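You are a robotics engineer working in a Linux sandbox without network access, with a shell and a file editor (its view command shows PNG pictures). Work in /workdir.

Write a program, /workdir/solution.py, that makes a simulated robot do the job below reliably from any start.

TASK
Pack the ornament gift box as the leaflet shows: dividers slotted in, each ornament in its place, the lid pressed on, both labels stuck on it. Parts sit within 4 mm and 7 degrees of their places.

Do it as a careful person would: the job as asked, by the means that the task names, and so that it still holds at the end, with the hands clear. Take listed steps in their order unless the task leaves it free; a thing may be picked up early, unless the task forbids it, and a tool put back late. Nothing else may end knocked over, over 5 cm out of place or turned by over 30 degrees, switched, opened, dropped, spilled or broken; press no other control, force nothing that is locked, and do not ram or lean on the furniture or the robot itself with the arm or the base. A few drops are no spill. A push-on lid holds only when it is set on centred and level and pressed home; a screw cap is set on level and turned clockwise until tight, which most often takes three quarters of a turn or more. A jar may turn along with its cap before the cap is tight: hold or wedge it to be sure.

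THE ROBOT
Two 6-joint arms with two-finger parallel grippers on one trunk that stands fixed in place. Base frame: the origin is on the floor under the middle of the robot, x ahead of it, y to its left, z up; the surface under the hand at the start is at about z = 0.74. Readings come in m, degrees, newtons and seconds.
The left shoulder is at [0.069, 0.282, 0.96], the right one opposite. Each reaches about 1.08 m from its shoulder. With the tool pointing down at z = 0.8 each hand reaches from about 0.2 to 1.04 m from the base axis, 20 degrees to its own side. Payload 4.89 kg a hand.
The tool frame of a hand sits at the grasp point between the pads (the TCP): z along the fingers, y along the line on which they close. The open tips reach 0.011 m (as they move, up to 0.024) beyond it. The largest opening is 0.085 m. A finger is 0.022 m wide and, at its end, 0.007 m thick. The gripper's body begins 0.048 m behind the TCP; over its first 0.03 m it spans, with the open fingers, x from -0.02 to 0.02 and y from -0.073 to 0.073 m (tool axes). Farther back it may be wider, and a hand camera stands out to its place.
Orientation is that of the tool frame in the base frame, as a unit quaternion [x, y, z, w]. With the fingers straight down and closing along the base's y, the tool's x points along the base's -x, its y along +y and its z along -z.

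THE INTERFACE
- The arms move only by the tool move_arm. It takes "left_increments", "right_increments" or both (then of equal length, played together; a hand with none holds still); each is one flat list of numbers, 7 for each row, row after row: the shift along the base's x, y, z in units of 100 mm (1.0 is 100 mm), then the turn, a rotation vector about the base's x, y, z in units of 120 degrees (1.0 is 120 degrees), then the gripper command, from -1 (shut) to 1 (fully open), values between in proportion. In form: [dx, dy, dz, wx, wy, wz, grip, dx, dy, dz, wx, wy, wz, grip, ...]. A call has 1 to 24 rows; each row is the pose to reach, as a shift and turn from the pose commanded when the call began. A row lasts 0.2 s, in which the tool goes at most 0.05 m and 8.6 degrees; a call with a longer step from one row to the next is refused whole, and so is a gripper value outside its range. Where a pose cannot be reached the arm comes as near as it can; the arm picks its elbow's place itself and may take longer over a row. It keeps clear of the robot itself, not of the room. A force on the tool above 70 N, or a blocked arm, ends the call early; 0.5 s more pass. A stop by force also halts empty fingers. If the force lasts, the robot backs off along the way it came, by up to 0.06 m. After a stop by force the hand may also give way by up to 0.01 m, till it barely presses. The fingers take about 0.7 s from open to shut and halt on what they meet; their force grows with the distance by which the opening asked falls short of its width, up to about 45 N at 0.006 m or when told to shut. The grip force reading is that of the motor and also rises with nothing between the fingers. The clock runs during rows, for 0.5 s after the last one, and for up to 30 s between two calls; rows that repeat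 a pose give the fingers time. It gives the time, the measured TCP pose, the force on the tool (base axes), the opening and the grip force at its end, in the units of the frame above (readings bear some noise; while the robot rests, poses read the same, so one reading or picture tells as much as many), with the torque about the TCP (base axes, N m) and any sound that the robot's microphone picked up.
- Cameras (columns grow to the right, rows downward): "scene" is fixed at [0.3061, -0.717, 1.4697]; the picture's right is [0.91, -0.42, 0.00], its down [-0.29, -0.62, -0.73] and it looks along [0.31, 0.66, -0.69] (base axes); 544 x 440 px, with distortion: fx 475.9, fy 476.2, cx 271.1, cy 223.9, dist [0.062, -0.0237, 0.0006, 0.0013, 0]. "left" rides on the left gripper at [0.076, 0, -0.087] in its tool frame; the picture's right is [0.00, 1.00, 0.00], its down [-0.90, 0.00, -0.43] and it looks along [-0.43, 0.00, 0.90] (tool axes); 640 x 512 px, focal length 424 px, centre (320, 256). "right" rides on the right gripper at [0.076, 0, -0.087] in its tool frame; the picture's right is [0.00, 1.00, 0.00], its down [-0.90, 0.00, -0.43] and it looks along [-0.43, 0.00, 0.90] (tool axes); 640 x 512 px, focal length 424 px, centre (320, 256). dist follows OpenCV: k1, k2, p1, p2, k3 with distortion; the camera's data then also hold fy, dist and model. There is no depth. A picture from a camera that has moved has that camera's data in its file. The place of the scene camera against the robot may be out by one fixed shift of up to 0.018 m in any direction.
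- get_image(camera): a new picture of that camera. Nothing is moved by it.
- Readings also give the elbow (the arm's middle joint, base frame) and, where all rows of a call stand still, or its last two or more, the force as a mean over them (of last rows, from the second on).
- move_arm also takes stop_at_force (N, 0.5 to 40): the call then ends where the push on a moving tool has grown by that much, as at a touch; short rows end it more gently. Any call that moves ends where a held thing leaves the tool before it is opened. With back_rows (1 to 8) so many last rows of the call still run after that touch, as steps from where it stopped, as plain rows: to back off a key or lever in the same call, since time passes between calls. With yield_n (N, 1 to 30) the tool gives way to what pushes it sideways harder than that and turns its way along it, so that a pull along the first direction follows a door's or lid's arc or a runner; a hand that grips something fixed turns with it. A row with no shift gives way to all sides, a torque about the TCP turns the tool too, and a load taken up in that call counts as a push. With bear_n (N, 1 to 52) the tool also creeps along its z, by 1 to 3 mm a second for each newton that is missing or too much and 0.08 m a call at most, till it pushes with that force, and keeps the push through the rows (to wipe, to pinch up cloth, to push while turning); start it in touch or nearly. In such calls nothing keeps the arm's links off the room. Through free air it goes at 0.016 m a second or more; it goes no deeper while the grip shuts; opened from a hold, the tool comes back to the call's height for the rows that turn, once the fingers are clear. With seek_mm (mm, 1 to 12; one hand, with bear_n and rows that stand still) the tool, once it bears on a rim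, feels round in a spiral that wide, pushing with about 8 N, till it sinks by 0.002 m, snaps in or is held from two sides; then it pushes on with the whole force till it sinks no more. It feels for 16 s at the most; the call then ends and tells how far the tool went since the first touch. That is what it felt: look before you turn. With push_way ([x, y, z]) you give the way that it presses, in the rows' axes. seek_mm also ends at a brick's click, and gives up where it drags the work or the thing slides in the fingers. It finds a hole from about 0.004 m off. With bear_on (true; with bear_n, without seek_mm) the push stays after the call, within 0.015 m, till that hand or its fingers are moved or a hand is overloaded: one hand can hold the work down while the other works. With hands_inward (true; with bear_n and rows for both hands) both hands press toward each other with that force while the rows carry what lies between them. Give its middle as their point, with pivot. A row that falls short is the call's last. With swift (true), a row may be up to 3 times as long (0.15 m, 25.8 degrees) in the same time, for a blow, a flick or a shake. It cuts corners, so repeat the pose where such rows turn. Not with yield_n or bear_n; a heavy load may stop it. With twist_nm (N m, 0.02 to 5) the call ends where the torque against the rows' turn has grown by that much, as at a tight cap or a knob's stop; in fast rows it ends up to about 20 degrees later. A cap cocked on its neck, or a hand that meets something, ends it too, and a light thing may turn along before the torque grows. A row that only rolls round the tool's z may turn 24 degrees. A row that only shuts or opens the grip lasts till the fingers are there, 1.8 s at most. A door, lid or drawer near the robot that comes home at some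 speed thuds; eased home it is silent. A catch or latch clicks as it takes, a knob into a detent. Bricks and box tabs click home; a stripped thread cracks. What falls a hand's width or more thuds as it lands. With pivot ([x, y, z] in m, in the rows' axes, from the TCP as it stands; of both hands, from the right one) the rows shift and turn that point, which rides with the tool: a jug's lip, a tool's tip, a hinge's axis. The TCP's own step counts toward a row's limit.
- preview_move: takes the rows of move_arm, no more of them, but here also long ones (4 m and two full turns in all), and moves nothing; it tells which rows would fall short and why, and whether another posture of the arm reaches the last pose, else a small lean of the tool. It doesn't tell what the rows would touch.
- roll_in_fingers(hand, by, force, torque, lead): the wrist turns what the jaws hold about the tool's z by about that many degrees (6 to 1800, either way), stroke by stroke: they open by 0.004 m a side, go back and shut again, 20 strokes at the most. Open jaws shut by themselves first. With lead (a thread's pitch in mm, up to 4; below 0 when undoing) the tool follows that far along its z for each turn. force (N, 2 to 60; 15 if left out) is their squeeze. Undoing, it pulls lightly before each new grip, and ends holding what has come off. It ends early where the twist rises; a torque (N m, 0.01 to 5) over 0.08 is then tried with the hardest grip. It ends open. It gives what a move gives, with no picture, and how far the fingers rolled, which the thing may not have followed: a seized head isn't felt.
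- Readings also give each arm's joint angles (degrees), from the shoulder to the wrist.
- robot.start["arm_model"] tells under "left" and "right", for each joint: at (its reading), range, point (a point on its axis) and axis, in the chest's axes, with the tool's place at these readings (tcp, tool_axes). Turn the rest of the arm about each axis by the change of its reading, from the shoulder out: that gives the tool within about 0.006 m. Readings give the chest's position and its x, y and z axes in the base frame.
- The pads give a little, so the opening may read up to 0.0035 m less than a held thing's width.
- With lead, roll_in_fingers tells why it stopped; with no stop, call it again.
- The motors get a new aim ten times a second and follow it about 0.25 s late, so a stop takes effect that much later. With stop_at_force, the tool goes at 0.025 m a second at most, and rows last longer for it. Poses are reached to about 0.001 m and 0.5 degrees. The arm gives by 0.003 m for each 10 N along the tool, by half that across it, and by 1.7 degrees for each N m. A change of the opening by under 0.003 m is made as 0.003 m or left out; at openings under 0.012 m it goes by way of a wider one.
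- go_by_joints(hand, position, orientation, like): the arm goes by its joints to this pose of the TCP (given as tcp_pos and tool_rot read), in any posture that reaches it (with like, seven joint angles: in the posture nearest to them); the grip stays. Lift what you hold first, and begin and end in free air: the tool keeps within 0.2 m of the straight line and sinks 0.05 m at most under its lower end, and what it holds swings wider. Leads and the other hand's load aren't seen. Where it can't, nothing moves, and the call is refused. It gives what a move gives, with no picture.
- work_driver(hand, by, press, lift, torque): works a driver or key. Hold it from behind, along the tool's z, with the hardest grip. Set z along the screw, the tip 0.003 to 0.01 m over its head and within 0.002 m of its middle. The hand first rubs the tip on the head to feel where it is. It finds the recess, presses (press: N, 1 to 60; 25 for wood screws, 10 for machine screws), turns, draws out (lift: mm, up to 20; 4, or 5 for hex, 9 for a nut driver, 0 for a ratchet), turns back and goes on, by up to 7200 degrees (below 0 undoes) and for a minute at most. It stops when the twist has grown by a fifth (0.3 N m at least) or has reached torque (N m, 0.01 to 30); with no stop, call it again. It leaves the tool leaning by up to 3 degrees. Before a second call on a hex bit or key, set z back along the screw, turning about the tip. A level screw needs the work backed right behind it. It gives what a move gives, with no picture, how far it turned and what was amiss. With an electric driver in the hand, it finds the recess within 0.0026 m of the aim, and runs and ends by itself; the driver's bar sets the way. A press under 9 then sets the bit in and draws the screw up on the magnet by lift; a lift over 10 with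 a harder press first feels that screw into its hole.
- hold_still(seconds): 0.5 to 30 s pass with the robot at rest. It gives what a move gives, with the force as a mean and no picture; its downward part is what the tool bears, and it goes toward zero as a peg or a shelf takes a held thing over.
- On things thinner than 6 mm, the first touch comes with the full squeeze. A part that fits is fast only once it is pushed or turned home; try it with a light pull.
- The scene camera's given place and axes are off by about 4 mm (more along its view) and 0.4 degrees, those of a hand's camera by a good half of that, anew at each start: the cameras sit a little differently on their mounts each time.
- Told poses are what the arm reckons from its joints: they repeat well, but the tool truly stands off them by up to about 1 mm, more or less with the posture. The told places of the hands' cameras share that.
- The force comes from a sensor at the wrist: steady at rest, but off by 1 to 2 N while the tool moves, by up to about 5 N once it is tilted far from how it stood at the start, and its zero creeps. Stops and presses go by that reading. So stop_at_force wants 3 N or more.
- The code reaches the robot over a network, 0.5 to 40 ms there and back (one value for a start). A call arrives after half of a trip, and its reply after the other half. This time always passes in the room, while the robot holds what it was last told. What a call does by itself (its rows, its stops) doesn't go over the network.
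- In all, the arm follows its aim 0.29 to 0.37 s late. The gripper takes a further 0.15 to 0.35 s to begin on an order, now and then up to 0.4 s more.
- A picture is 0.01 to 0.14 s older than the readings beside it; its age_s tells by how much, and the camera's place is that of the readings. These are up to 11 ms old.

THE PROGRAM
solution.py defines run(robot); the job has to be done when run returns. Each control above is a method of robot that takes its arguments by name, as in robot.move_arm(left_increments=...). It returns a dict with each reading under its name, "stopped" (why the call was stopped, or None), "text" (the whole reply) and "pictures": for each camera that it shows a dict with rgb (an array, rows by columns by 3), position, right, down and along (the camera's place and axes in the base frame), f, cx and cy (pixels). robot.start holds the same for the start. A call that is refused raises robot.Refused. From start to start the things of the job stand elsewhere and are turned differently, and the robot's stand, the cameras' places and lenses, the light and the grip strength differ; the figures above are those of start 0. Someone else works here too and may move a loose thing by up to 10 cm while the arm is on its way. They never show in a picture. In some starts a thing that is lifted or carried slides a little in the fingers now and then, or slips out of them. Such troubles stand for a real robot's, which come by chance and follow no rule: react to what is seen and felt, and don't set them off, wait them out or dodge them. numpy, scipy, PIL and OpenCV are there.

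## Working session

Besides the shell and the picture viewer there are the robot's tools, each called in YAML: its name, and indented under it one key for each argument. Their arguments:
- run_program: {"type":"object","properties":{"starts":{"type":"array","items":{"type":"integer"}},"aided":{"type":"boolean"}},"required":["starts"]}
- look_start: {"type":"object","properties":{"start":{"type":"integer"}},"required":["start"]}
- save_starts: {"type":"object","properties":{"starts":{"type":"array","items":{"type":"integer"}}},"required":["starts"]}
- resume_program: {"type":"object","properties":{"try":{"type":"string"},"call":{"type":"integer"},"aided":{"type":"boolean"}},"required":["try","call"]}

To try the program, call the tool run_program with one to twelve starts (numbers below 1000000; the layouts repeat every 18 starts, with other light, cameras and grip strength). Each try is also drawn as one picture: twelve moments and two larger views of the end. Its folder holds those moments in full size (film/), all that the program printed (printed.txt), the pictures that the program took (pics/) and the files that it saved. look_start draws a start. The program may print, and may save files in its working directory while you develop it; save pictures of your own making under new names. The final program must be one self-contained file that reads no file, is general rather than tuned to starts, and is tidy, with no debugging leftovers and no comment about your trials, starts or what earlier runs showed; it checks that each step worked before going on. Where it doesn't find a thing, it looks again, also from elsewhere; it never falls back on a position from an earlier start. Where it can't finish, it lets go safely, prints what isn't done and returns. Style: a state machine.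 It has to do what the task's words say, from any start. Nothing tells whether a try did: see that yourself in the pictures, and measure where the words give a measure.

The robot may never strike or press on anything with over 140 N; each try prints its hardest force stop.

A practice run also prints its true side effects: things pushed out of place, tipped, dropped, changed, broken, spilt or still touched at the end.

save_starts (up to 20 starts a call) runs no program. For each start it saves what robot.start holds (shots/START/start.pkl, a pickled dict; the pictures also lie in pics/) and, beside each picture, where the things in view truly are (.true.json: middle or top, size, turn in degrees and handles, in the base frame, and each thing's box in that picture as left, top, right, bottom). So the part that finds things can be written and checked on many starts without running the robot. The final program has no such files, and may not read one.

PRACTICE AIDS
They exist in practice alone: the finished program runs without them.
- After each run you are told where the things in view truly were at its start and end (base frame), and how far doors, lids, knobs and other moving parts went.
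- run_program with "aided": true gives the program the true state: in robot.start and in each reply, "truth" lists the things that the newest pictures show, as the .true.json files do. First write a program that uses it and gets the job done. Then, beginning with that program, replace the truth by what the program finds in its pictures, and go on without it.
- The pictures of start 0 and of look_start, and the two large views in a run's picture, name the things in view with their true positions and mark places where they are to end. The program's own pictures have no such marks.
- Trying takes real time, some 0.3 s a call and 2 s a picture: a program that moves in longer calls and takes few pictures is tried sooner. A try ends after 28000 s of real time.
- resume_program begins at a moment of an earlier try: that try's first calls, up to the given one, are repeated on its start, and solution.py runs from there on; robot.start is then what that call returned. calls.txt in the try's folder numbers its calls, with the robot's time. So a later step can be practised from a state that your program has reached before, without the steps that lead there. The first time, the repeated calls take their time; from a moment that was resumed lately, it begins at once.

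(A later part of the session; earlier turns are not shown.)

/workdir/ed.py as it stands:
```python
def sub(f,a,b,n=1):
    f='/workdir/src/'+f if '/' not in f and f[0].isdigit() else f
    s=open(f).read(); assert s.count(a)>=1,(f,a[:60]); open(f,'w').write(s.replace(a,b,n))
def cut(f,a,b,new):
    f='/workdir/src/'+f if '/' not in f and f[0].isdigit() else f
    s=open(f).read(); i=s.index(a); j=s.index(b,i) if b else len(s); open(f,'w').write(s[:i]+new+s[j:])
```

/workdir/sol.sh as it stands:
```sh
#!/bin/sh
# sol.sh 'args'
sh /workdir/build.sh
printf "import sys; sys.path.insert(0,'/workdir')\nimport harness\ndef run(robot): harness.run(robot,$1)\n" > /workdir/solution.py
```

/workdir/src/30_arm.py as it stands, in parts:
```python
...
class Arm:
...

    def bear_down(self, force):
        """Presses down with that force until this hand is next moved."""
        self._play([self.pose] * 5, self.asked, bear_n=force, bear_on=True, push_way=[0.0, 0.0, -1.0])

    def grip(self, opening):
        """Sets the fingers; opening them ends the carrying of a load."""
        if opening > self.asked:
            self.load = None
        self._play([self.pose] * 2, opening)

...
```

```bash
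cd /workdir && cat src/40_bench.py
```

```text
# ------------------------------------------------------------------ the workplace

CRUISE = 0.88
OPEN = 0.085
WORLD = Frame(np.zeros(3), 0.0)


def block(frame, middle, half, rounding=0.0, rise=0.0):
    """An obstacle: a box with rounded edges, its +x end raised by `rise` degrees."""
    return np.r_[frame.place(middle), (spin(frame.yaw) @ turn([0.0, -rise, 0.0])).ravel(), half, rounding]


def clearance(blocks, spheres):
    """The least gap between some blocks and some spheres."""
    if spheres is None:
        return -np.inf
    local = (spheres[:, :3] - blocks[:, None, :3]) @ blocks[:, 3:12].reshape(-1, 3, 3)
    beyond = np.abs(local) - blocks[:, None, 12:15]
    distance = np.linalg.norm(np.maximum(beyond, 0), axis=-1) + np.minimum(beyond.max(-1), 0)
    return float((distance - blocks[:, 15:] - spheres[:, 3]).min())


class Bench:
    """The two arms and all that is known of the table."""
    SURVEY = [("right", 0.55, -0.36), ("left", 0.48, 0.3), ("left", 0.86, 0.3),
              ("right", 0.88, -0.36), ("right", 0.82, -0.03), ("right", 0.48, -0.03)]

    def __init__(self, robot):
        self.arms = {name: Arm(robot, name) for name in ("left", "right")}
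        self.arm = self.arms["right"]       # the one at work
        self.arm.partner, self.arms["left"].partner = self.arms["left"], self.arm
        self.tray = self.rack = self.leaflet = self.dispenser = self.lid = self.left_wall = None
        self.racked = list(RACK)
        self.slotted = []                   # half length and place of the dividers in the tray
        self.things = []                    # ornaments that are not packed
        self.packed = []                    # places in the tray that are filled
        self.views = []                     # of the last survey
        self.surveys = 0
        self.label_turn = None              # which way round the labels go on

    # ---- obstacles

    def leaflet_block(self):
        return block(self.leaflet, LEAFLET_RISE / 2 + (0.05, 0, -0.031), (0.157, 0.212, 0.06), rise=58.3)

    def room(self, arm, other_at=None):
        """The tall obstacles for an arm; the other arm is parked unless its pose is given."""
        other = arm.partner
        spheres = other.spheres(other_at or other.park, 0.0)
        return np.array([block(WORLD, (0.0, 0, 0.4), (0.15, 0.6, 0.41)), self.leaflet_block(),
                         block(WORLD, (0.6, self.left_wall + 0.5, 1), (1, 0.5, 1)),
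                         block(self.leaflet, (0.7, 0, 0), (0.5, 1, 1))]
                        + [block(WORLD, s[:3], (0, 0, 0), s[3]) for s in spheres if s[3] > 0.01])

    def dividers(self, but=None):
        """Frame, half sizes and middle of the dividers that stand in the rack or the tray."""
        return ([(self.rack, (slot[0], 0.0015, 0.018), (0, slot[1], -0.018)) for slot in self.racked if slot is not but]
                + [(self.in_tray(place), (half, 0.0015, 0.018), (0, 0, -0.018)) for half, place in self.slotted])

    def clutter(self, but=None, level=TABLE):
        """The table, taken to be at that level, and the low things on it."""
        blocks = [block(WORLD, (0.6, 0, level - 0.101), (1, 1, 0.1)),
                  block(self.dispenser, (-0.012, 0, -0.02), (0.04, 0.06, 0.02)),
                  block(self.rack, (0, 0, -0.035), (0.053, 0.044, 0.007)),
                  block(self.tray, (0, 0, -0.042), (0.112, 0.082, 0.001))]
        blocks += [block(frame, middle, half) for frame, half, middle in self.dividers(but)]
        blocks += [block(self.tray, (x, 0, -0.022), (0.0015, 0.082, 0.022)) for x in (-0.1105, 0.1105)]
        blocks += [block(self.tray, (0, y, -0.022), (0.112, 0.0015, 0.022)) for y in (-0.0805, 0.0805)]
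        if self.lid and self.lid is not but:
            blocks += [block(self.lid, (0, 0, -0.015), (0.114, 0.084, 0.015)), block(self.lid, (0, 0, 0), (0, 0, 0), 0.024)]
        for thing in self.things + [Thing(kind, self.in_tray(place)) for kind, place in self.packed]:
            half = SHAPES[thing.kind].half
            if thing is not but:
                blocks.append(block(thing.frame, (0, 0, 0), (max(half[0] - 0.75 * half[1], 0) * (thing.kind not in BALLS), 0, 0), half[1]))
        return np.array(blocks)

    def known_lines(self):
        """The ends of the edges of the tray, the rack and the dividers that stand in them."""
        boxes = [(self.tray, (0.112, 0.082, 0.022), (0, 0, -0.022)), (self.tray, (0.109, 0.079, 0.02), (0, 0, -0.02)),
                 (self.rack, (0.053, 0.044, 0.007), (0, 0, -0.035))]
        boxes += [(self.rack, (0.053, 0.002, 0.0), (0, y, -0.028)) for _, y in RACK]
        return np.array([frame.place([edge.start, edge.end]) for frame, half, middle in boxes + self.dividers()
                         for edge in box_edges(np.array(half), middle)])

    def in_tray(self, place):
        """The frame at (x, y, height over the tray's floor, yaw) of the tray."""
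        return Frame(at_height(self.tray.place((place[0], place[1], 0.0)), FLOOR + place[2]), self.tray.yaw + place[3])

    # ---- moving

    def route(self, arm, goal, blocks, start=None):
        """Poses that take an arm clear over the table to a goal; None if there are none."""
        start = start or arm.pose

        def gap(pose):
            return clearance(blocks, arm.spheres(pose, arm.asked))

        def is_free(a, b):
            return all(gap(pose) >= least for pose in steps_between(a, b, 0.025, 15))

        def ways_up(pose):
            raised = [pose.at_height(max(pose.pos[2], z)).shifted(-pull * heading(arm.outward(pose.pos)))
                      for z, pull in ((CRUISE, 0), (CRUISE, 0.03), (CRUISE, 0.07), (0.95, 0), (0.95, 0.1), (1.03, 0.18))]
            return (top for top in raised if is_free(pose, top))

        least = min(0.0, gap(goal), max(gap(start), -0.05)) - MM
        if least == -np.inf:
            return None
        for via in ([], [arm.park.at_height(0.98).shifted((0.1, -0.1 * arm.side, 0))]):
            for first in ways_up(start):
                for last in ways_up(goal):
                    path = [first, *via, last]
                    if all(is_free(a, b) for a, b in zip(path, path[1:])):
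                        return path + [goal]
        return None

    def make_way(self, arm):
        """Parks the other arm."""
        other = arm.partner
        if length(other.pose.pos - other.park.pos) > 0.01:
            self.travel(other, other.park, arm.pose)

    def travel(self, arm, goal, other_at=None, **options):
        """Takes an arm to a pose, after parking the other one unless that stays at `other_at`."""
        if other_at is None:
            self.make_way(arm)
        self.arm = arm
        path = self.route(arm, goal, np.vstack([self.room(arm, other_at), self.clutter()]))
        if path is None:
            raise Trouble(f"the {arm.name} arm has no free way")
        arm.go(*path, **options)

    def is_free(self, arm, poses, opening, blocks):
        return all(clearance(blocks, arm.spheres(pose, opening)) >= 0 for pose in poses)

    def nearer_first(self, point):
        return sorted(self.arms.values(), key=lambda arm: length(arm.base - point) - 0.1 * (arm is self.arm))

    # ---- looking

    def viewpoints(self, arm, point, distance, slant=0.0, yaws=None):
        """Free poses from which an arm sees a point; first those that look down at it with that slant."""
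        blocks = np.vstack([self.room(arm), self.clutter()])
        yaws = arm.outward(point) + span(150, 30) if yaws is None else yaws
        choices = [(abs(25 + pitch - slant) + 0.06 * abs(yaw - arm.pose.yaw), yaw, pitch)
                   for yaw in yaws for pitch in (-22, -10, 0, 12, 25, 38)]
        for _, yaw, pitch in sorted(choices):
            pose = arm.unwound(aimed(point, yaw, distance, pitch * heading(yaw)))
            if self.is_free(arm, [pose], OPEN, blocks):
                yield pose

    def look_at(self, point, distance=0.22, arm=None, **options):
        """A close picture of a point, taken with an empty hand."""
        for arm in [arm] if arm else self.nearer_first(point):
            for pose in self.viewpoints(arm, point, distance, **options):
                if self.route(arm, pose, self.room(arm)):
                    self.travel(arm, pose, opening=OPEN, rest=2)
                    return arm.look()
        raise Trouble("no arm can look there")

    def look_round(self, point):
        """Slanting pictures of a point from four sides, as far as the arms can go."""
        arm, views = self.nearer_first(point)[0], []
        for yaw in arm.outward(point) + np.array([-135, -45, 45, 135]):
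            with suppress(Trouble):
                views.append(self.look_at(point, 0.32, arm, slant=28, yaws=yaw + span(30, 15)))
        return views

    def survey(self):
        """Pictures of the whole table from high up, each time from somewhat other places."""
        shift = 0.05 * heading(140 * self.surveys) * (self.surveys > 0)
        views = {name: [] for name in self.arms}
        for arm in (self.arm, self.arm.partner):
            if self.rack:
                self.travel(arm, arm.park, arm.partner.pose)
            arm.go(arm.pose.at_height(max(arm.pose.pos[2], 1.08)), opening=0.0 if self.surveys % 2 else OPEN)
        for (name, x, y), (next_name, *_) in zip(self.SURVEY, self.SURVEY[1:] + self.SURVEY[1:2]):
            arm = self.arms[name]
            poses = [aimed((x, y, TABLE) + shift * (1, 0.4, 0), 0.0, 0.48, (lean, 0.0, 0.0)) for lean in range(-20, 20, 4)]
            arm.go(next(pose for pose in poses if arm.joints(pose.raised(0.01))), rest=2)
            views[name].append(arm.look())
            if name != next_name:
                arm.go(arm.park)
        for name, arm in self.arms.items():
            arm.grey = table_grey(views[name]) if arm.grey is None else arm.grey
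            for view in views[name]:
                view.grey = arm.grey
        self.views = views["right"] + views["left"]
        self.surveys += 1

    def is_on_table(self, pos, view):
        """Not if what is seen there is printed on the leaflet or off the table."""
        sight = np.c_[np.linspace(view.pos, pos, 40), np.zeros(40)]
        return (clearance(self.leaflet_block()[None], sight) > 0 and pos[1] < self.left_wall
                and -0.62 < self.leaflet.local(pos)[0] < 0.2)

    def is_ornament(self, thing, view):
        """Not if it is the lid's bow or already packed."""
        pos = thing.frame.pos
        taken = [self.in_tray(place).pos for _, place in self.packed]
        taken += [view.on_level(view.project(self.lid.pos + 0.012 * UP), pos[2])] if self.lid else []
        return self.is_on_table(pos, view) and all(length(flat(pos - p)) > 0.02 for p in taken)

    def note(self, view):
        """Brings the list of ornaments up to date with a picture."""
        spotted = [thing for thing in spot_ornaments(view) if self.is_ornament(thing, view)]

        def same(a, b):
            reach = SHAPES[a.kind].half[0] * (0.8 if max(a.blur, b.blur) > 1 else 0.3) + 0.012
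            return SHAPES[a.kind].colour == SHAPES[b.kind].colour and length(flat(a.frame.pos - b.frame.pos)) < reach

        for old in list(self.things):
            new = next((thing for thing in spotted if same(old, thing)), None)
            if new and new.blur > old.blur + 0.1:
                spotted.remove(new)
            elif new or (view.sees(old.extent()).all() and length(view.pos - old.frame.pos) < old.blur + 0.1):
                self.things.remove(old)
        self.things += spotted

    def track_tray(self, *views, reach=0.005):
        """Measures the tray anew; False unless the pictures show it about where it was."""
        _, frame = home_in(views, TRAY_FINE, self.tray, reach, 400 * reach)
        share, frame = fit_outline(views, TRAY_FINE, frame, both_ways=True)
        if share > 0.3:
            self.tray = frame
        return share > 0.3

    def measure_tray(self, arm):
        """Measures the tray from straight above, with an empty hand."""
        if not self.track_tray(self.look_at(self.tray.pos, 0.28, arm, slant=10)):
            self.refind_tray(arm)

    def refind_tray(self, arm):
        """Looks for the tray round its last place, with whatever the hand holds."""
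        views = []
        for pose in itertools.islice(self.viewpoints(arm, self.tray.pos, 0.36, slant=15), 0, 8, 4):
            self.travel(arm, pose, rest=2)
            views.append(arm.look())
        spots = self.tray.pos + corners(span(0.14, 0.01), span(0.14, 0.01), (0.0,))
        score, frame = scan(views, TRAY_ROUGH, spots, self.tray.yaw + span(85, 5), 0.01)
        if score < 0.3:
            raise Trouble("the tray is not to be seen")
        self.tray = fit_outline(views, TRAY_FINE, home_in(views, TRAY_FINE, frame, 0.004, 2.0)[1])[1]

    def free_spots(self):
        """Bare places on the table where a thing can be put down for a while."""
        spots = corners(np.arange(max(0.34, self.leaflet.pos[0] - 0.52), 0.85, 0.03), np.arange(-0.4, 0.4, 0.03), (TABLE,))
        around = corners(span(0.045, 0.015), span(0.045, 0.015), (0.0,))
        blocks = np.vstack([self.clutter()[1:], self.leaflet_block()])
        bare = []
        for spot in spots:
            kraft = [v.lookup(v.colours["kraft"], v.project(spot + around)).mean()
                     for v in self.views if v.sees(spot + around).all()]
            gap = clearance(blocks, np.r_[spot + 0.015 * UP, 0.0][None])
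            if kraft and min(kraft) < 0.03 and gap > 0.065:
                bare.append((length(spot - self.tray.pos) - 4 * min(gap, 0.1), tuple(spot)))
        return [np.array(spot) for _, spot in sorted(bare)]
```

```bash
cd /workdir && python3 - <<'EOF'
from ed import *
cut('30_arm.py','    def bear_down(self, force):','    def grip(self','')
EOF
grep -n "bear_down" src/*.py harness.py; sh sol.sh "only=(0,16,17,18)"; cat solution.py; cat harness.py; cat sm.py
```

```text
import sys; sys.path.insert(0,'/workdir')
import harness
def run(robot): harness.run(robot,only=(0,16,17,18))
# development wrapper: logs states, compares with truth when aided
import sys; sys.path.insert(0,'/workdir')
import core, pickle, time, traceback, os, json
from core import *
np.set_printoptions(precision=1,suppress=True,linewidth=200)
KIND={'red bauble':'red','gold bauble':'gold','red yarn ball':'yarn','gilded pine cone':'cone','berry sprig':'sprig','cinnamon bundle':'cinnamon'}
class Spy:
    def __init__(s,robot): s._r=robot; s.n=0; s.pics=0; s.truth=None; s.t=0; s.log=open('moves.txt','w')
    def __getattr__(s,k):
        v=getattr(s._r,k)
        if k in('move_arm','get_image','preview_move','hold_still'):
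            def f(**kw):
                r=v(**kw); s.n+=1
                if k=='get_image': s.truth=r.get('truth'); s.pics+=1
                if k=='preview_move' and 'every row is in reach' not in r['text']: print('      preview',s.n,r['text'][:330].replace('\n',' '))
                if k=='move_arm':
                    s.t=r['time']
                    h='left' if 'left_increments' in kw else 'right'
                    if r['stopped'] and 'as much as was asked' not in r['stopped']: print('      !',s.n,r['stopped'][:90],'w %.1f'%(r[h+'_gripper_width']*1000))
                    print(s.n,h[0],'t%.0f'%s.t,np.array(r[h+'_tcp_pos'])*1000,'F',np.array(r[h+'_ft_force']),'T',np.array(r[h+'_wrist_torque'])*1000,'w %.1f'%(r[h+'_gripper_width']*1000),'rows',len(kw[h+'_increments'])//7,'stop',kw.get('stop_at_force'),(r['stopped'] or '')[:60],file=s.log,flush=True)
                    if r.get('heard'): print('      heard',s.n,r['heard'])
                return r
            return f
        return v
def tframe(x):
    k=KIND.get(x['name']); c=np.array(x['centre'],float)
    return Frame(c,x['yaw']-(90 if k in('cone','sprig') else 0))
def ttray(spy,b):
    t=[x for x in spy.truth or [] if 'kraft tray' in x['name']]
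    return t and Frame(at_height(t[0]['centre'],RIM),b.tray.yaw+wrap(t[0]['yaw']-b.tray.yaw,180))
def run(robot,first=0,restore=None,hook=None,last=99,lost=None,drop=False,droplid=None,film=False,only=None):
    spy=Spy(robot); S={}; real=sys.stdout; sys.stdout=open('log.txt','w',buffering=1)
    look=Arm.look
    def look2(a):
        v=look(a); v.call=spy.n; S['v']=v
        pickle.dump(dict(rgb=v.rgb.astype(np.uint8),f=v.f,cx=v.centre[0],cy=v.centre[1],position=v.told_pos,right=v.told_axes[:,0],down=v.told_axes[:,1],along=v.told_axes[:,2],opening=a.opening,mount=a.mount,grey=a.grey,truth=spy.truth,pose=(a.actual.pos,a.actual.yaw,a.actual.lean),tray=S['b'].tray and (S['b'].tray.pos,S['b'].tray.yaw),tag=S.get('tag')),open('v%04d.pkl'%spy.n,'wb'))
        return v
    Arm.look=look2
    play=Arm._play
    def play2(a,poses,opening,**kw):
        if film and S.get('tag',('',''))[1]=='place' and 'label' in S['tag'][0] and a.pose.pos[2]<.83 and a.partner.pose.pos[2]<.86:
            r=play(a,poses,opening,**kw); (a if bool(length(a.pose.lean)) and not a is S['b'].arm else a.partner).look(); return r
        return play(a,poses,opening,**kw)
    Arm._play=play2
    ag=core.agenda
    def agenda2(b):
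        S['b']=b; steps=ag(b)
        if restore:
            d=pickle.load(open(restore,'rb')); spy.n=d.pop('n')
            for n,(m,g,ask,p) in d.pop('arms').items(): a=b.arms[n]; a.mount,a.grey,a.asked=m,g,ask; a.pose=pose_from(*a._measured(),p)
            b.arm=b.arms[d.pop('arm')]; b.racked=[r for r in RACK if r in d['racked']]; d.pop('racked'); b.__dict__.update(d)
        if restore: b.slotted=[(s.half,s.place_in_tray) for s in steps[1:min(first,4)]]
        if lost: b.racked=list(RACK[first:]); steps[first].frame=Frame(np.array([*lost,TABLE]),0.)
        if drop:
            for st in steps[1:4]:
                def place(st=st,f=st.place):
                    if hasattr(st,'dropped'): return f()
                    st.dropped=1; arm=st.move.arm; rng=np.random.default_rng(int(abs(b.tray.pos[0])*1e6)+len(b.racked))
                    goal=st.move.hold.pose(arm,b.in_tray(st.place_in_tray).moved((0,0,st.move.turn))).at_height(CRUISE-.02)
                    b.travel(arm,arm.pose.at_height(CRUISE).toward(goal,rng.uniform(.1,1)),rest=0); l=arm.load; arm.grip(.03); arm.grip(0.); arm.load=l
                    raise Trouble('test drop')
                st.place=place
        if droplid:
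            def place(st=steps[16],f=steps[16].place):
                if hasattr(st,'dropped'): return f()
                st.dropped=1; arm=st.move.arm; rng=np.random.default_rng(int(abs(b.tray.pos[0])*1e6))
                goal=st.move.hold.pose(arm,st.goal(st.move.turn,.07)).at_height(CRUISE)
                b.travel(arm,arm.pose.at_height(CRUISE).toward(goal,rng.uniform(*droplid)),rest=0); l=arm.load; arm.grip(.06); arm.grip(.031); arm.load=l
                raise Trouble('test drop')
            steps[16].place=place
        for i,st in enumerate(steps):
            st.i=i
            for name in [s.value for s in State if hasattr(st,s.value)]:
                def wrapd(st=st,name=name,f=getattr(st,name)):
                    S['tag']=(st.name,name); print('--',st.name,name,file=spy.log); n0=spy.n; t0=time.process_time()
                    if name=='find' and not hasattr(st,'begun'):
                        st.begun=1; print('#%d %s  @%d t=%.0f'%(st.i,st.name,spy.n,spy.t))
                        d={k:v for k,v in b.__dict__.items() if k not in('arms','arm')}; d['n']=spy.n; d['arm']=b.arm.name; d['arms']={n:(a.mount,a.grey,a.asked,a.pose.yaw) for n,a in b.arms.items()}
                        if st.i: pickle.dump({**d,'views':[slim(v) for v in b.views]},open('state%02d.pkl'%st.i,'wb'))
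                    try: r=f()
                    finally: pass
                    o=''
                    m=st.move
                    if name=='pick' and m: o+=' %s lean %.0f yaw %.0f open %.0f w %.1f %s'%(m.arm.name,length(m.pick.lean),m.pick.yaw,m.opening*1000,m.arm.opening*1000,'ASIDE' if m.aside else '')
                    if name=='find' and isinstance(st,Divider) and st.slot not in b.racked and st.frame:
                        c=st.frame.place((0,0,-.018)); xs=[x for x in spy.truth or [] if x['name'].endswith(' divider')]
                        o+=' LOOSE p%.0f r%.0f z%.0f'%(st.frame.pitch,st.frame.roll,(c[2]-TABLE)*1000)
                        if xs: x=min(xs,key=lambda x:length(c-x['centre'])); o+=' e%.1f t%d'%(length(c-x['centre'])*1000,x['tilt'])
                    if name=='find' and isinstance(st,Lid) and b.lid: o+=' lid %s y%.0f p%.1f r%.1f'%(b.lid.pos*1000,b.lid.yaw,b.lid.pitch,b.lid.roll)
                    if name=='check' and getattr(st,'lying',None): o+=' err %s'%np.array(st.error())
                    if st.i==0 and name=='check': o+=' %s %s lid %s'%(b.arms['left'].mount,b.arms['right'].mount,b.lid)
                    if name=='check' and hasattr(st,'seen'): o+=' seen %.2f %s %.1f'%st.seen
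                    if name=='check' and isinstance(st,Label):
                        lid=[x for x in spy.truth or [] if 'lid' in x['name']]; lab=[x for x in spy.truth or [] if ('price','caution')[st.index] in x['name']]
                        if lid and lab:
                            g=st.goal(st.index,b.label_turn); L=Frame(np.array(lid[0]['centre'],float),g.yaw+wrap(lid[0]['yaw']-g.yaw,180))
                            o+=' LAB %s'%np.r_[(L.local(lab[0]['centre'])[:2]-st.PLACES[st.index])*1000,wrap(lab[0]['yaw']-L.yaw,180)]
                    T=b.tray and ttray(spy,b)
                    if T and name in('check','place'):
                        o+=' trayerr %s'%np.r_[T.local(b.tray.pos)[:2]*1000,b.tray.yaw-T.yaw]
                        if isinstance(st,Ornament) and name=='check':
                            g=b.in_tray(st.place_in_tray); G=Frame(T.place((*st.place_in_tray[:2],0)),T.yaw+st.place_in_tray[3]); sg=np.array([1,np.sign(st.place_in_tray[1])])
                            xs=[x for x in spy.truth if KIND.get(x['name'])==st.kind and length(flat(G.local(x['centre'])))<.03]
                            for x in xs: o+=' TRUE %s tilt %s'%(np.r_[((x['centre']-G.pos)@spin(T.yaw))[:2]*1000*sg,0 if st.kind in BALLS else wrap(tframe(x).yaw-G.yaw,180 if st.kind=='cinnamon' else 360)],x['tilt'])
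                    if hook: o+=hook(st,name,r,spy,S) or ''
                    print('   %s>%s @%d cpu %.0f%s'%(name,r.value,spy.n,time.process_time()-t0,o))
                    return r
                setattr(st,name,wrapd)
        return [steps[i] for i in only] if only else steps[first:last+1]
    core.agenda=agenda2
    try: core.run(spy)
    except Exception: traceback.print_exc(file=sys.stdout)
    finally: core.agenda=ag; Arm.look=look; Arm._play=play
    print('calls',spy.n,'pics',spy.pics,'t',spy.t); sys.stdout=real; L=open('log.txt').read().splitlines(); print('\n'.join(L[-2:])[-400:])
def slim(v):
    import copy; w=copy.copy(v); w.__dict__.pop('colours',None); w.rgb=v.rgb.astype(np.uint8); return w
import re,glob,sys
for d in sorted(glob.glob('/workdir/runs/%03d_*'%int(sys.argv[1].split(':')[0])),key=lambda d:int(d.split('start')[1])):
    if ':' in sys.argv[1] and not d.endswith('start'+sys.argv[1].split(':')[1]): continue
    out=[]
    for blk in open(d+'/log.txt').read().split('\n#'):
        i=blk.lstrip('#').split()[0]; o=[]
        done=[l for l in blk.splitlines() if 'check>done' in l]
        if done:
            m=re.search(r'TRUE \[([^]]*)\] tilt (\d+)',done[0]) or re.search(r'seen \S+ \[([^]]*)\] (\S+)',done[0]) or re.search(r'err \[([^]]*)\]()',done[0].replace('trayerr',''))
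            if m: o.append(','.join('%.0f'%float(x) for x in m[1].split()[:2])+(' y%.0f'%float(m[1].split()[2]) if abs(float(m[1].split()[2]))>2.5 else '')+(' t'+m[2] if i in('8','9','10','11') and m[2] and abs(int(m[2])-50)>3 or i in('12','13','14','15') and m[2] not in('0','') else ''))
        else: o.append('FAIL')
        for k,c in (('A','set_aside>'),('C','correct>'),('S','search>'),('F','>find')):
            n=blk.count(c)-(blk.count('set_aside>find')+blk.count('search>find') if k=='F' else 0)
            if n>(k=='C'): o.append(k+str(n))
        tr=[re.sub(r'^the [\w ]+: ','',l)[:42] for l in blk.splitlines() if l.startswith('the ')]
        o+=['<%s>'%t+('x%d'%tr.count(t) if tr.count(t)>1 else '') for t in dict.fromkeys(tr)]
        if 'left the tool' in blk: o.append('LEFT%d'%blk.count('left the tool'))
        if 'passed its limit' in blk or 'blocked' in blk: o.append('HIT')
        if 'Traceback' in blk: o.append('CRASH')
        if o: out.append(i+':'+' '.join(o))
    print(d.split('/')[-1],' | '.join(out))
```

run_program:
  starts: [16,32,15,5,29,8]
  aided: true

```text
start 16: the program ran to its end; ended at 351 s after 161 calls; force stops 0; side effects: none; picture: runs/076_start16/film.png
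truly, at the start (base frame, m): large kraft tray middle [0.394, 0.053, 0.762], turned -7.0 degrees; long divider middle [0.697, 0.093, 0.764], turned -89.0 degrees; short divider middle [0.731, 0.094, 0.764], turned -89.0 degrees; short divider middle [0.765, 0.095, 0.764], turned -89.0 degrees; red bauble middle [0.53, 0.471, 0.764], turned 17.0 degrees; red bauble middle [0.605, 0.204, 0.76], turned -4.0 degrees; gold bauble middle [0.622, 0.507, 0.76], turned 92.0 degrees; gold bauble middle [0.415, 0.396, 0.76], turned 83.0 degrees; red yarn ball middle [0.377, 0.518, 0.756], turned -66.0 degrees; red yarn ball middle [0.407, 0.261, 0.756], turned -101.0 degrees; gilded pine cone middle [0.628, 0.427, 0.759], turned -179.0 degrees; gilded pine cone middle [0.63, 0.307, 0.759], turned 1.0 degrees; berry sprig middle [0.606, 0.049, 0.754], turned 46.0 degrees; cinnamon bundle middle [0.761, 0.515, 0.755], turned -151.0 degrees; berry sprig middle [0.741, 0.345, 0.758], turned 12.0 degrees; cinnamon bundle middle [0.879, 0.399, 0.752], turned -89.0 degrees
truly, at the end (base frame, m): large kraft tray middle [0.394, 0.054, 0.762], turned -7.0 degrees; red bauble middle [0.605, 0.204, 0.76], turned -4.0 degrees; red yarn ball middle [0.407, 0.261, 0.756], turned -101.0 degrees; berry sprig middle [0.606, 0.049, 0.754], turned 46.0 degrees; striped price label middle [0.469, 0.095, 0.786], turned 173.0 degrees; plain caution label middle [0.335, 0.112, 0.786], turned 173.0 degrees; clear rosette lid middle [0.394, 0.054, 0.781], turned -7.0 degrees; stock card middle [0.621, 0.367, 0.744], turned -89.0 degrees; label dispenser middle [0.516, -0.204, 0.76], turned -81.0 degrees
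The box is packed.
calls 161 pics 32 t 350.8

start 32: the program ran to its end; ended at 369 s after 170 calls; force stops 0; side effects: none; picture: runs/076_start32/film.png
truly, at the start (base frame, m): large kraft tray middle [0.606, -0.061, 0.762], turned 110.0 degrees; long divider middle [0.848, -0.025, 0.764], turned -90.0 degrees; short divider middle [0.882, -0.025, 0.764], turned -90.0 degrees; short divider middle [0.916, -0.025, 0.764], turned -90.0 degrees; red bauble middle [0.422, 0.11, 0.76], turned -156.0 degrees; red bauble middle [0.691, 0.168, 0.764], turned 8.0 degrees; gold bauble middle [0.886, 0.089, 0.76], turned -74.0 degrees; gold bauble middle [0.641, 0.144, 0.764], turned -85.0 degrees; red yarn ball middle [0.638, 0.444, 0.756], turned 102.0 degrees; red yarn ball middle [0.53, 0.136, 0.756], turned -120.0 degrees; gilded pine cone middle [0.775, 0.319, 0.759], turned -178.0 degrees; gilded pine cone middle [0.779, 0.199, 0.759], turned 2.0 degrees; berry sprig middle [0.501, 0.316, 0.754], turned -98.0 degrees; cinnamon bundle middle [0.932, 0.36, 0.755], turned -24.0 degrees; berry sprig middle [0.793, 0.1, 0.757], turned 23.0 degrees; cinnamon bundle middle [0.892, 0.223, 0.756], turned -92.0 degrees
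truly, at the end (base frame, m): large kraft tray middle [0.606, -0.06, 0.762], turned 110.0 degrees; long divider middle [0.848, -0.025, 0.764], turned -90.0 degrees; short divider middle [0.882, -0.025, 0.764], turned -90.0 degrees; short divider middle [0.916, -0.025, 0.764], turned -90.0 degrees; red bauble middle [0.422, 0.11, 0.76], turned -156.0 degrees; red bauble middle [0.691, 0.168, 0.764], turned 8.0 degrees; gold bauble middle [0.886, 0.089, 0.76], turned -74.0 degrees; gold bauble middle [0.641, 0.144, 0.764], turned -85.0 degrees; red yarn ball middle [0.638, 0.444, 0.756], turned 102.0 degrees; red yarn ball middle [0.53, 0.136, 0.756], turned -120.0 degrees; gilded pine cone middle [0.775, 0.319, 0.759], turned -178.0 degrees; gilded pine cone middle [0.779, 0.199, 0.759], turned 2.0 degrees; berry sprig middle [0.501, 0.316, 0.754], turned -98.0 degrees; cinnamon bundle middle [0.932, 0.36, 0.755], turned -24.0 degrees; berry sprig middle [0.793, 0.1, 0.757], turned 23.0 degrees; cinnamon bundle middle [0.892, 0.223, 0.756], turned -92.0 degrees
The box is packed.
calls 170 pics 34 t 369.4

start 15: the program ran to its end; ended at 353 s after 165 calls; force stops 0; side effects: none; picture: runs/076_start15/film.png
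truly, at the start (base frame, m): large kraft tray middle [0.439, -0.077, 0.762], turned -38.0 degrees; long divider middle [0.659, -0.115, 0.764], turned -108.0 degrees; short divider middle [0.691, -0.126, 0.764], turned -108.0 degrees; short divider middle [0.724, -0.136, 0.764], turned -108.0 degrees; red bauble middle [0.832, 0.32, 0.76], turned -126.0 degrees; red bauble middle [0.717, 0.253, 0.764], turned -145.0 degrees; gold bauble middle [0.642, 0.077, 0.76], turned 90.0 degrees; gold bauble middle [0.475, 0.136, 0.764], turned 177.0 degrees; red yarn ball middle [0.422, 0.118, 0.756], turned -95.0 degrees; red yarn ball middle [0.494, 0.358, 0.76], turned -119.0 degrees; gilded pine cone middle [0.623, 0.32, 0.759], turned 180.0 degrees; gilded pine cone middle [0.623, 0.2, 0.759], turned 0.0 degrees; berry sprig middle [0.679, 0.396, 0.757], turned -125.0 degrees; cinnamon bundle middle [0.832, 0.26, 0.752], turned -177.0 degrees; berry sprig middle [0.3, 0.274, 0.754], turned -3.0 degrees; cinnamon bundle middle [0.682, 0.15, 0.756], turned 5.0 degrees
truly, at the end (base frame, m): large kraft tray middle [0.439, -0.077, 0.762], turned -38.0 degrees; long divider middle [0.659, -0.115, 0.764], turned -108.0 degrees; short divider middle [0.691, -0.126, 0.764], turned -108.0 degrees; short divider middle [0.724, -0.136, 0.764], turned -108.0 degrees; red bauble middle [0.832, 0.32, 0.76], turned -126.0 degrees; red bauble middle [0.717, 0.253, 0.764], turned -145.0 degrees; gold bauble middle [0.642, 0.077, 0.76], turned 90.0 degrees; gold bauble middle [0.475, 0.136, 0.764], turned 177.0 degrees; red yarn ball middle [0.422, 0.118, 0.756], turned -95.0 degrees; red yarn ball middle [0.494, 0.358, 0.76], turned -119.0 degrees; gilded pine cone middle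 [0.623, 0.32, 0.759], turned 180.0 degrees; gilded pine cone middle [0.623, 0.2, 0.759], turned 0.0 degrees; berry sprig middle [0.679, 0.396, 0.757], turned -125.0 degrees; cinnamon bundle middle [0.832, 0.26, 0.752], turned -177.0 degrees; berry sprig middle [0.3, 0.274, 0.754], turned -3.0 degrees; cinnamon bundle middle [0.682, 0.15, 0.756], turned 5.0 degrees
The box is packed.
calls 165 pics 36 t 353.4

start 5: the program ran to its end; ended at 341 s after 161 calls; force stops 0; side effects: none; picture: runs/076_start5/film.png
truly, at the start (base frame, m): large kraft tray middle [0.637, -0.036, 0.762], turned 127.0 degrees; long divider middle [0.893, -0.009, 0.764], turned -87.0 degrees; short divider middle [0.927, -0.008, 0.764], turned -87.0 degrees; short divider middle [0.961, -0.006, 0.764], turned -87.0 degrees; red bauble middle [0.562, 0.324, 0.76], turned 161.0 degrees; red bauble middle [0.641, 0.254, 0.76], turned -29.0 degrees; gold bauble middle [0.687, 0.143, 0.764], turned 26.0 degrees; gold bauble middle [0.807, 0.116, 0.76], turned 96.0 degrees; red yarn ball middle [0.701, 0.41, 0.756], turned -96.0 degrees; red yarn ball middle [0.803, 0.25, 0.76], turned -25.0 degrees; gilded pine cone middle [0.824, 0.315, 0.759], turned 179.0 degrees; gilded pine cone middle [0.822, 0.195, 0.759], turned -1.0 degrees; berry sprig middle [1.027, 0.331, 0.754], turned -158.0 degrees; cinnamon bundle middle [0.794, 0.458, 0.752], turned -140.0 degrees; berry sprig middle [0.823, -0.094, 0.754], turned 157.0 degrees; cinnamon bundle middle [0.919, 0.284, 0.756], turned -152.0 degrees
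truly, at the end (base frame, m): large kraft tray middle [0.638, -0.035, 0.762], turned 127.0 degrees; long divider middle [0.893, -0.009, 0.764], turned -87.0 degrees; short divider middle [0.927, -0.008, 0.764], turned -87.0 degrees; short divider middle [0.961, -0.006, 0.764], turned -87.0 degrees; red bauble middle [0.562, 0.324, 0.76], turned 161.0 degrees; red bauble middle [0.641, 0.254, 0.76], turned -29.0 degrees; gold bauble middle [0.687, 0.143, 0.764], turned 26.0 degrees; gold bauble middle [0.807, 0.116, 0.76], turned 96.0 degrees; red yarn ball middle [0.701, 0.41, 0.756], turned -96.0 degrees; red yarn ball middle [0.803, 0.25, 0.76], turned -25.0 degrees; gilded pine cone middle [0.824, 0.315, 0.759], turned 179.0 degrees; gilded pine cone middle [0.822, 0.195, 0.759], turned -1.0 degrees; berry sprig middle [1.027, 0.331, 0.754], turned -158.0 degrees; cinnamon bundle middle [0.794, 0.458, 0.752], turned -140.0 degrees; berry sprig middle [0.823, -0.094, 0.754], turned 157.0 degrees; cinnamon bundle middle [0.919, 0.284, 0.756], turned -152.0 degrees
The box is packed.
calls 161 pics 32 t 341.4

start 29: the program ran to its end; ended at 364 s after 166 calls; force stops 0; side effects: none; picture: runs/076_start29/film.png
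truly, at the start (base frame, m): large kraft tray middle [0.426, -0.063, 0.762], turned 175.0 degrees; long divider middle [0.667, -0.069, 0.764], turned -70.0 degrees; short divider middle [0.699, -0.058, 0.764], turned -70.0 degrees; short divider middle [0.731, -0.046, 0.764], turned -70.0 degrees; red bauble middle [0.413, 0.112, 0.76], turned -166.0 degrees; red bauble middle [0.532, 0.163, 0.764], turned -172.0 degrees; gold bauble middle [0.514, 0.446, 0.76], turned -75.0 degrees; gold bauble middle [0.353, 0.32, 0.76], turned 82.0 degrees; red yarn ball middle [0.532, 0.071, 0.756], turned 90.0 degrees; red yarn ball middle [0.354, 0.173, 0.756], turned -77.0 degrees; gilded pine cone middle [0.623, 0.32, 0.759], turned 180.0 degrees; gilded pine cone middle [0.623, 0.2, 0.759], turned 0.0 degrees; berry sprig middle [0.678, 0.324, 0.758], turned 0.0 degrees; cinnamon bundle middle [0.764, 0.305, 0.756], turned -137.0 degrees; berry sprig middle [0.622, 0.07, 0.754], turned -92.0 degrees; cinnamon bundle middle [0.742, 0.162, 0.756], turned 122.0 degrees
truly, at the end (base frame, m): large kraft tray middle [0.426, -0.062, 0.762], turned 175.0 degrees; long divider middle [0.667, -0.069, 0.764], turned -70.0 degrees; short divider middle [0.699, -0.058, 0.764], turned -70.0 degrees; short divider middle [0.731, -0.046, 0.764], turned -70.0 degrees; red bauble middle [0.413, 0.112, 0.76], turned -166.0 degrees; gold bauble middle [0.353, 0.32, 0.76], turned 82.0 degrees; red yarn ball middle [0.532, 0.071, 0.756], turned 90.0 degrees; red yarn ball middle [0.354, 0.173, 0.756], turned -77.0 degrees; cinnamon bundle middle [0.764, 0.305, 0.756], turned -137.0 degrees; berry sprig middle [0.622, 0.07, 0.754], turned -92.0 degrees; cinnamon bundle middle [0.742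, 0.162, 0.756], turned 122.0 degrees; striped price label middle [0.5, -0.014, 0.786], turned 175.0 degrees; plain caution label middle [0.365, -0.003, 0.786], turned 175.0 degrees; clear rosette lid middle [0.426, -0.062, 0.781], turned -5.0 degrees; label dispenser middle [0.479, -0.283, 0.76], turned -83.0 degrees; stock card middle [0.615, 0.26, 0.744], turned -90.0 degrees
The box is packed.
calls 166 pics 32 t 364.2

start 8: the program ran to its end; ended at 340 s after 158 calls; force stops 0; side effects: none; picture: runs/076_start8/film.png
truly, at the start (base frame, m): large kraft tray middle [0.662, -0.011, 0.762], turned 5.0 degrees; long divider middle [0.829, -0.058, 0.764], turned -79.0 degrees; short divider middle [0.862, -0.052, 0.764], turned -79.0 degrees; short divider middle [0.896, -0.045, 0.764], turned -79.0 degrees; red bauble middle [0.995, 0.304, 0.76], turned -84.0 degrees; red bauble middle [0.746, 0.421, 0.76], turned -143.0 degrees; gold bauble middle [0.46, 0.214, 0.76], turned 66.0 degrees; gold bauble middle [0.592, 0.231, 0.76], turned 51.0 degrees; red yarn ball middle [0.892, 0.118, 0.756], turned -155.0 degrees; red yarn ball middle [0.488, 0.34, 0.756], turned -113.0 degrees; gilded pine cone middle [0.773, 0.32, 0.759], turned 180.0 degrees; gilded pine cone middle [0.773, 0.2, 0.759], turned 0.0 degrees; berry sprig middle [0.828, 0.324, 0.758], turned 0.0 degrees; cinnamon bundle middle [1.004, 0.39, 0.752], turned 144.0 degrees; berry sprig middle [0.573, 0.432, 0.754], turned -12.0 degrees; cinnamon bundle middle [0.917, 0.214, 0.756], turned 178.0 degrees
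truly, at the end (base frame, m): large kraft tray middle [0.664, -0.013, 0.762], turned 5.0 degrees; long divider middle [0.829, -0.058, 0.764], turned -79.0 degrees; short divider middle [0.862, -0.052, 0.764], turned -79.0 degrees; short divider middle [0.896, -0.045, 0.764], turned -79.0 degrees; red bauble middle [0.995, 0.304, 0.76], turned -84.0 degrees; red bauble middle [0.746, 0.421, 0.76], turned -143.0 degrees; gold bauble middle [0.46, 0.214, 0.76], turned 66.0 degrees; gold bauble middle [0.592, 0.231, 0.76], turned 51.0 degrees; red yarn ball middle [0.892, 0.118, 0.756], turned -155.0 degrees; red yarn ball middle [0.488, 0.34, 0.756], turned -113.0 degrees; gilded pine cone middle [0.773, 0.32, 0.759], turned 180.0 degrees; gilded pine cone middle [0.773, 0.2, 0.759], turned 0.0 degrees; berry sprig middle [0.828, 0.324, 0.758], turned 0.0 degrees; cinnamon bundle middle [1.004, 0.39, 0.752], turned 144.0 degrees; berry sprig middle [0.573, 0.432, 0.754], turned -12.0 degrees; cinnamon bundle middle [0.917, 0.214, 0.756], turned 178.0 degrees
The box is packed.
calls 158 pics 32 t 340.1
```

```bash
cd /workdir && python3 sm.py 76; grep -h "check>done" runs/076*/log.txt | grep LAB | sed 's/trayerr.*//'
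```

```text
076_start5 17:-1,-2 | 18:0,-0
076_start8 17:-0,-0 | 18:-3,-1
076_start15 17:0,1 | 18:1,-0
076_start16 17:-2,2 | 18:-3,2
076_start29 17:-2,-2 | 18:-2,-2
076_start32 17:-0,-1 | 18:-2,-0
```

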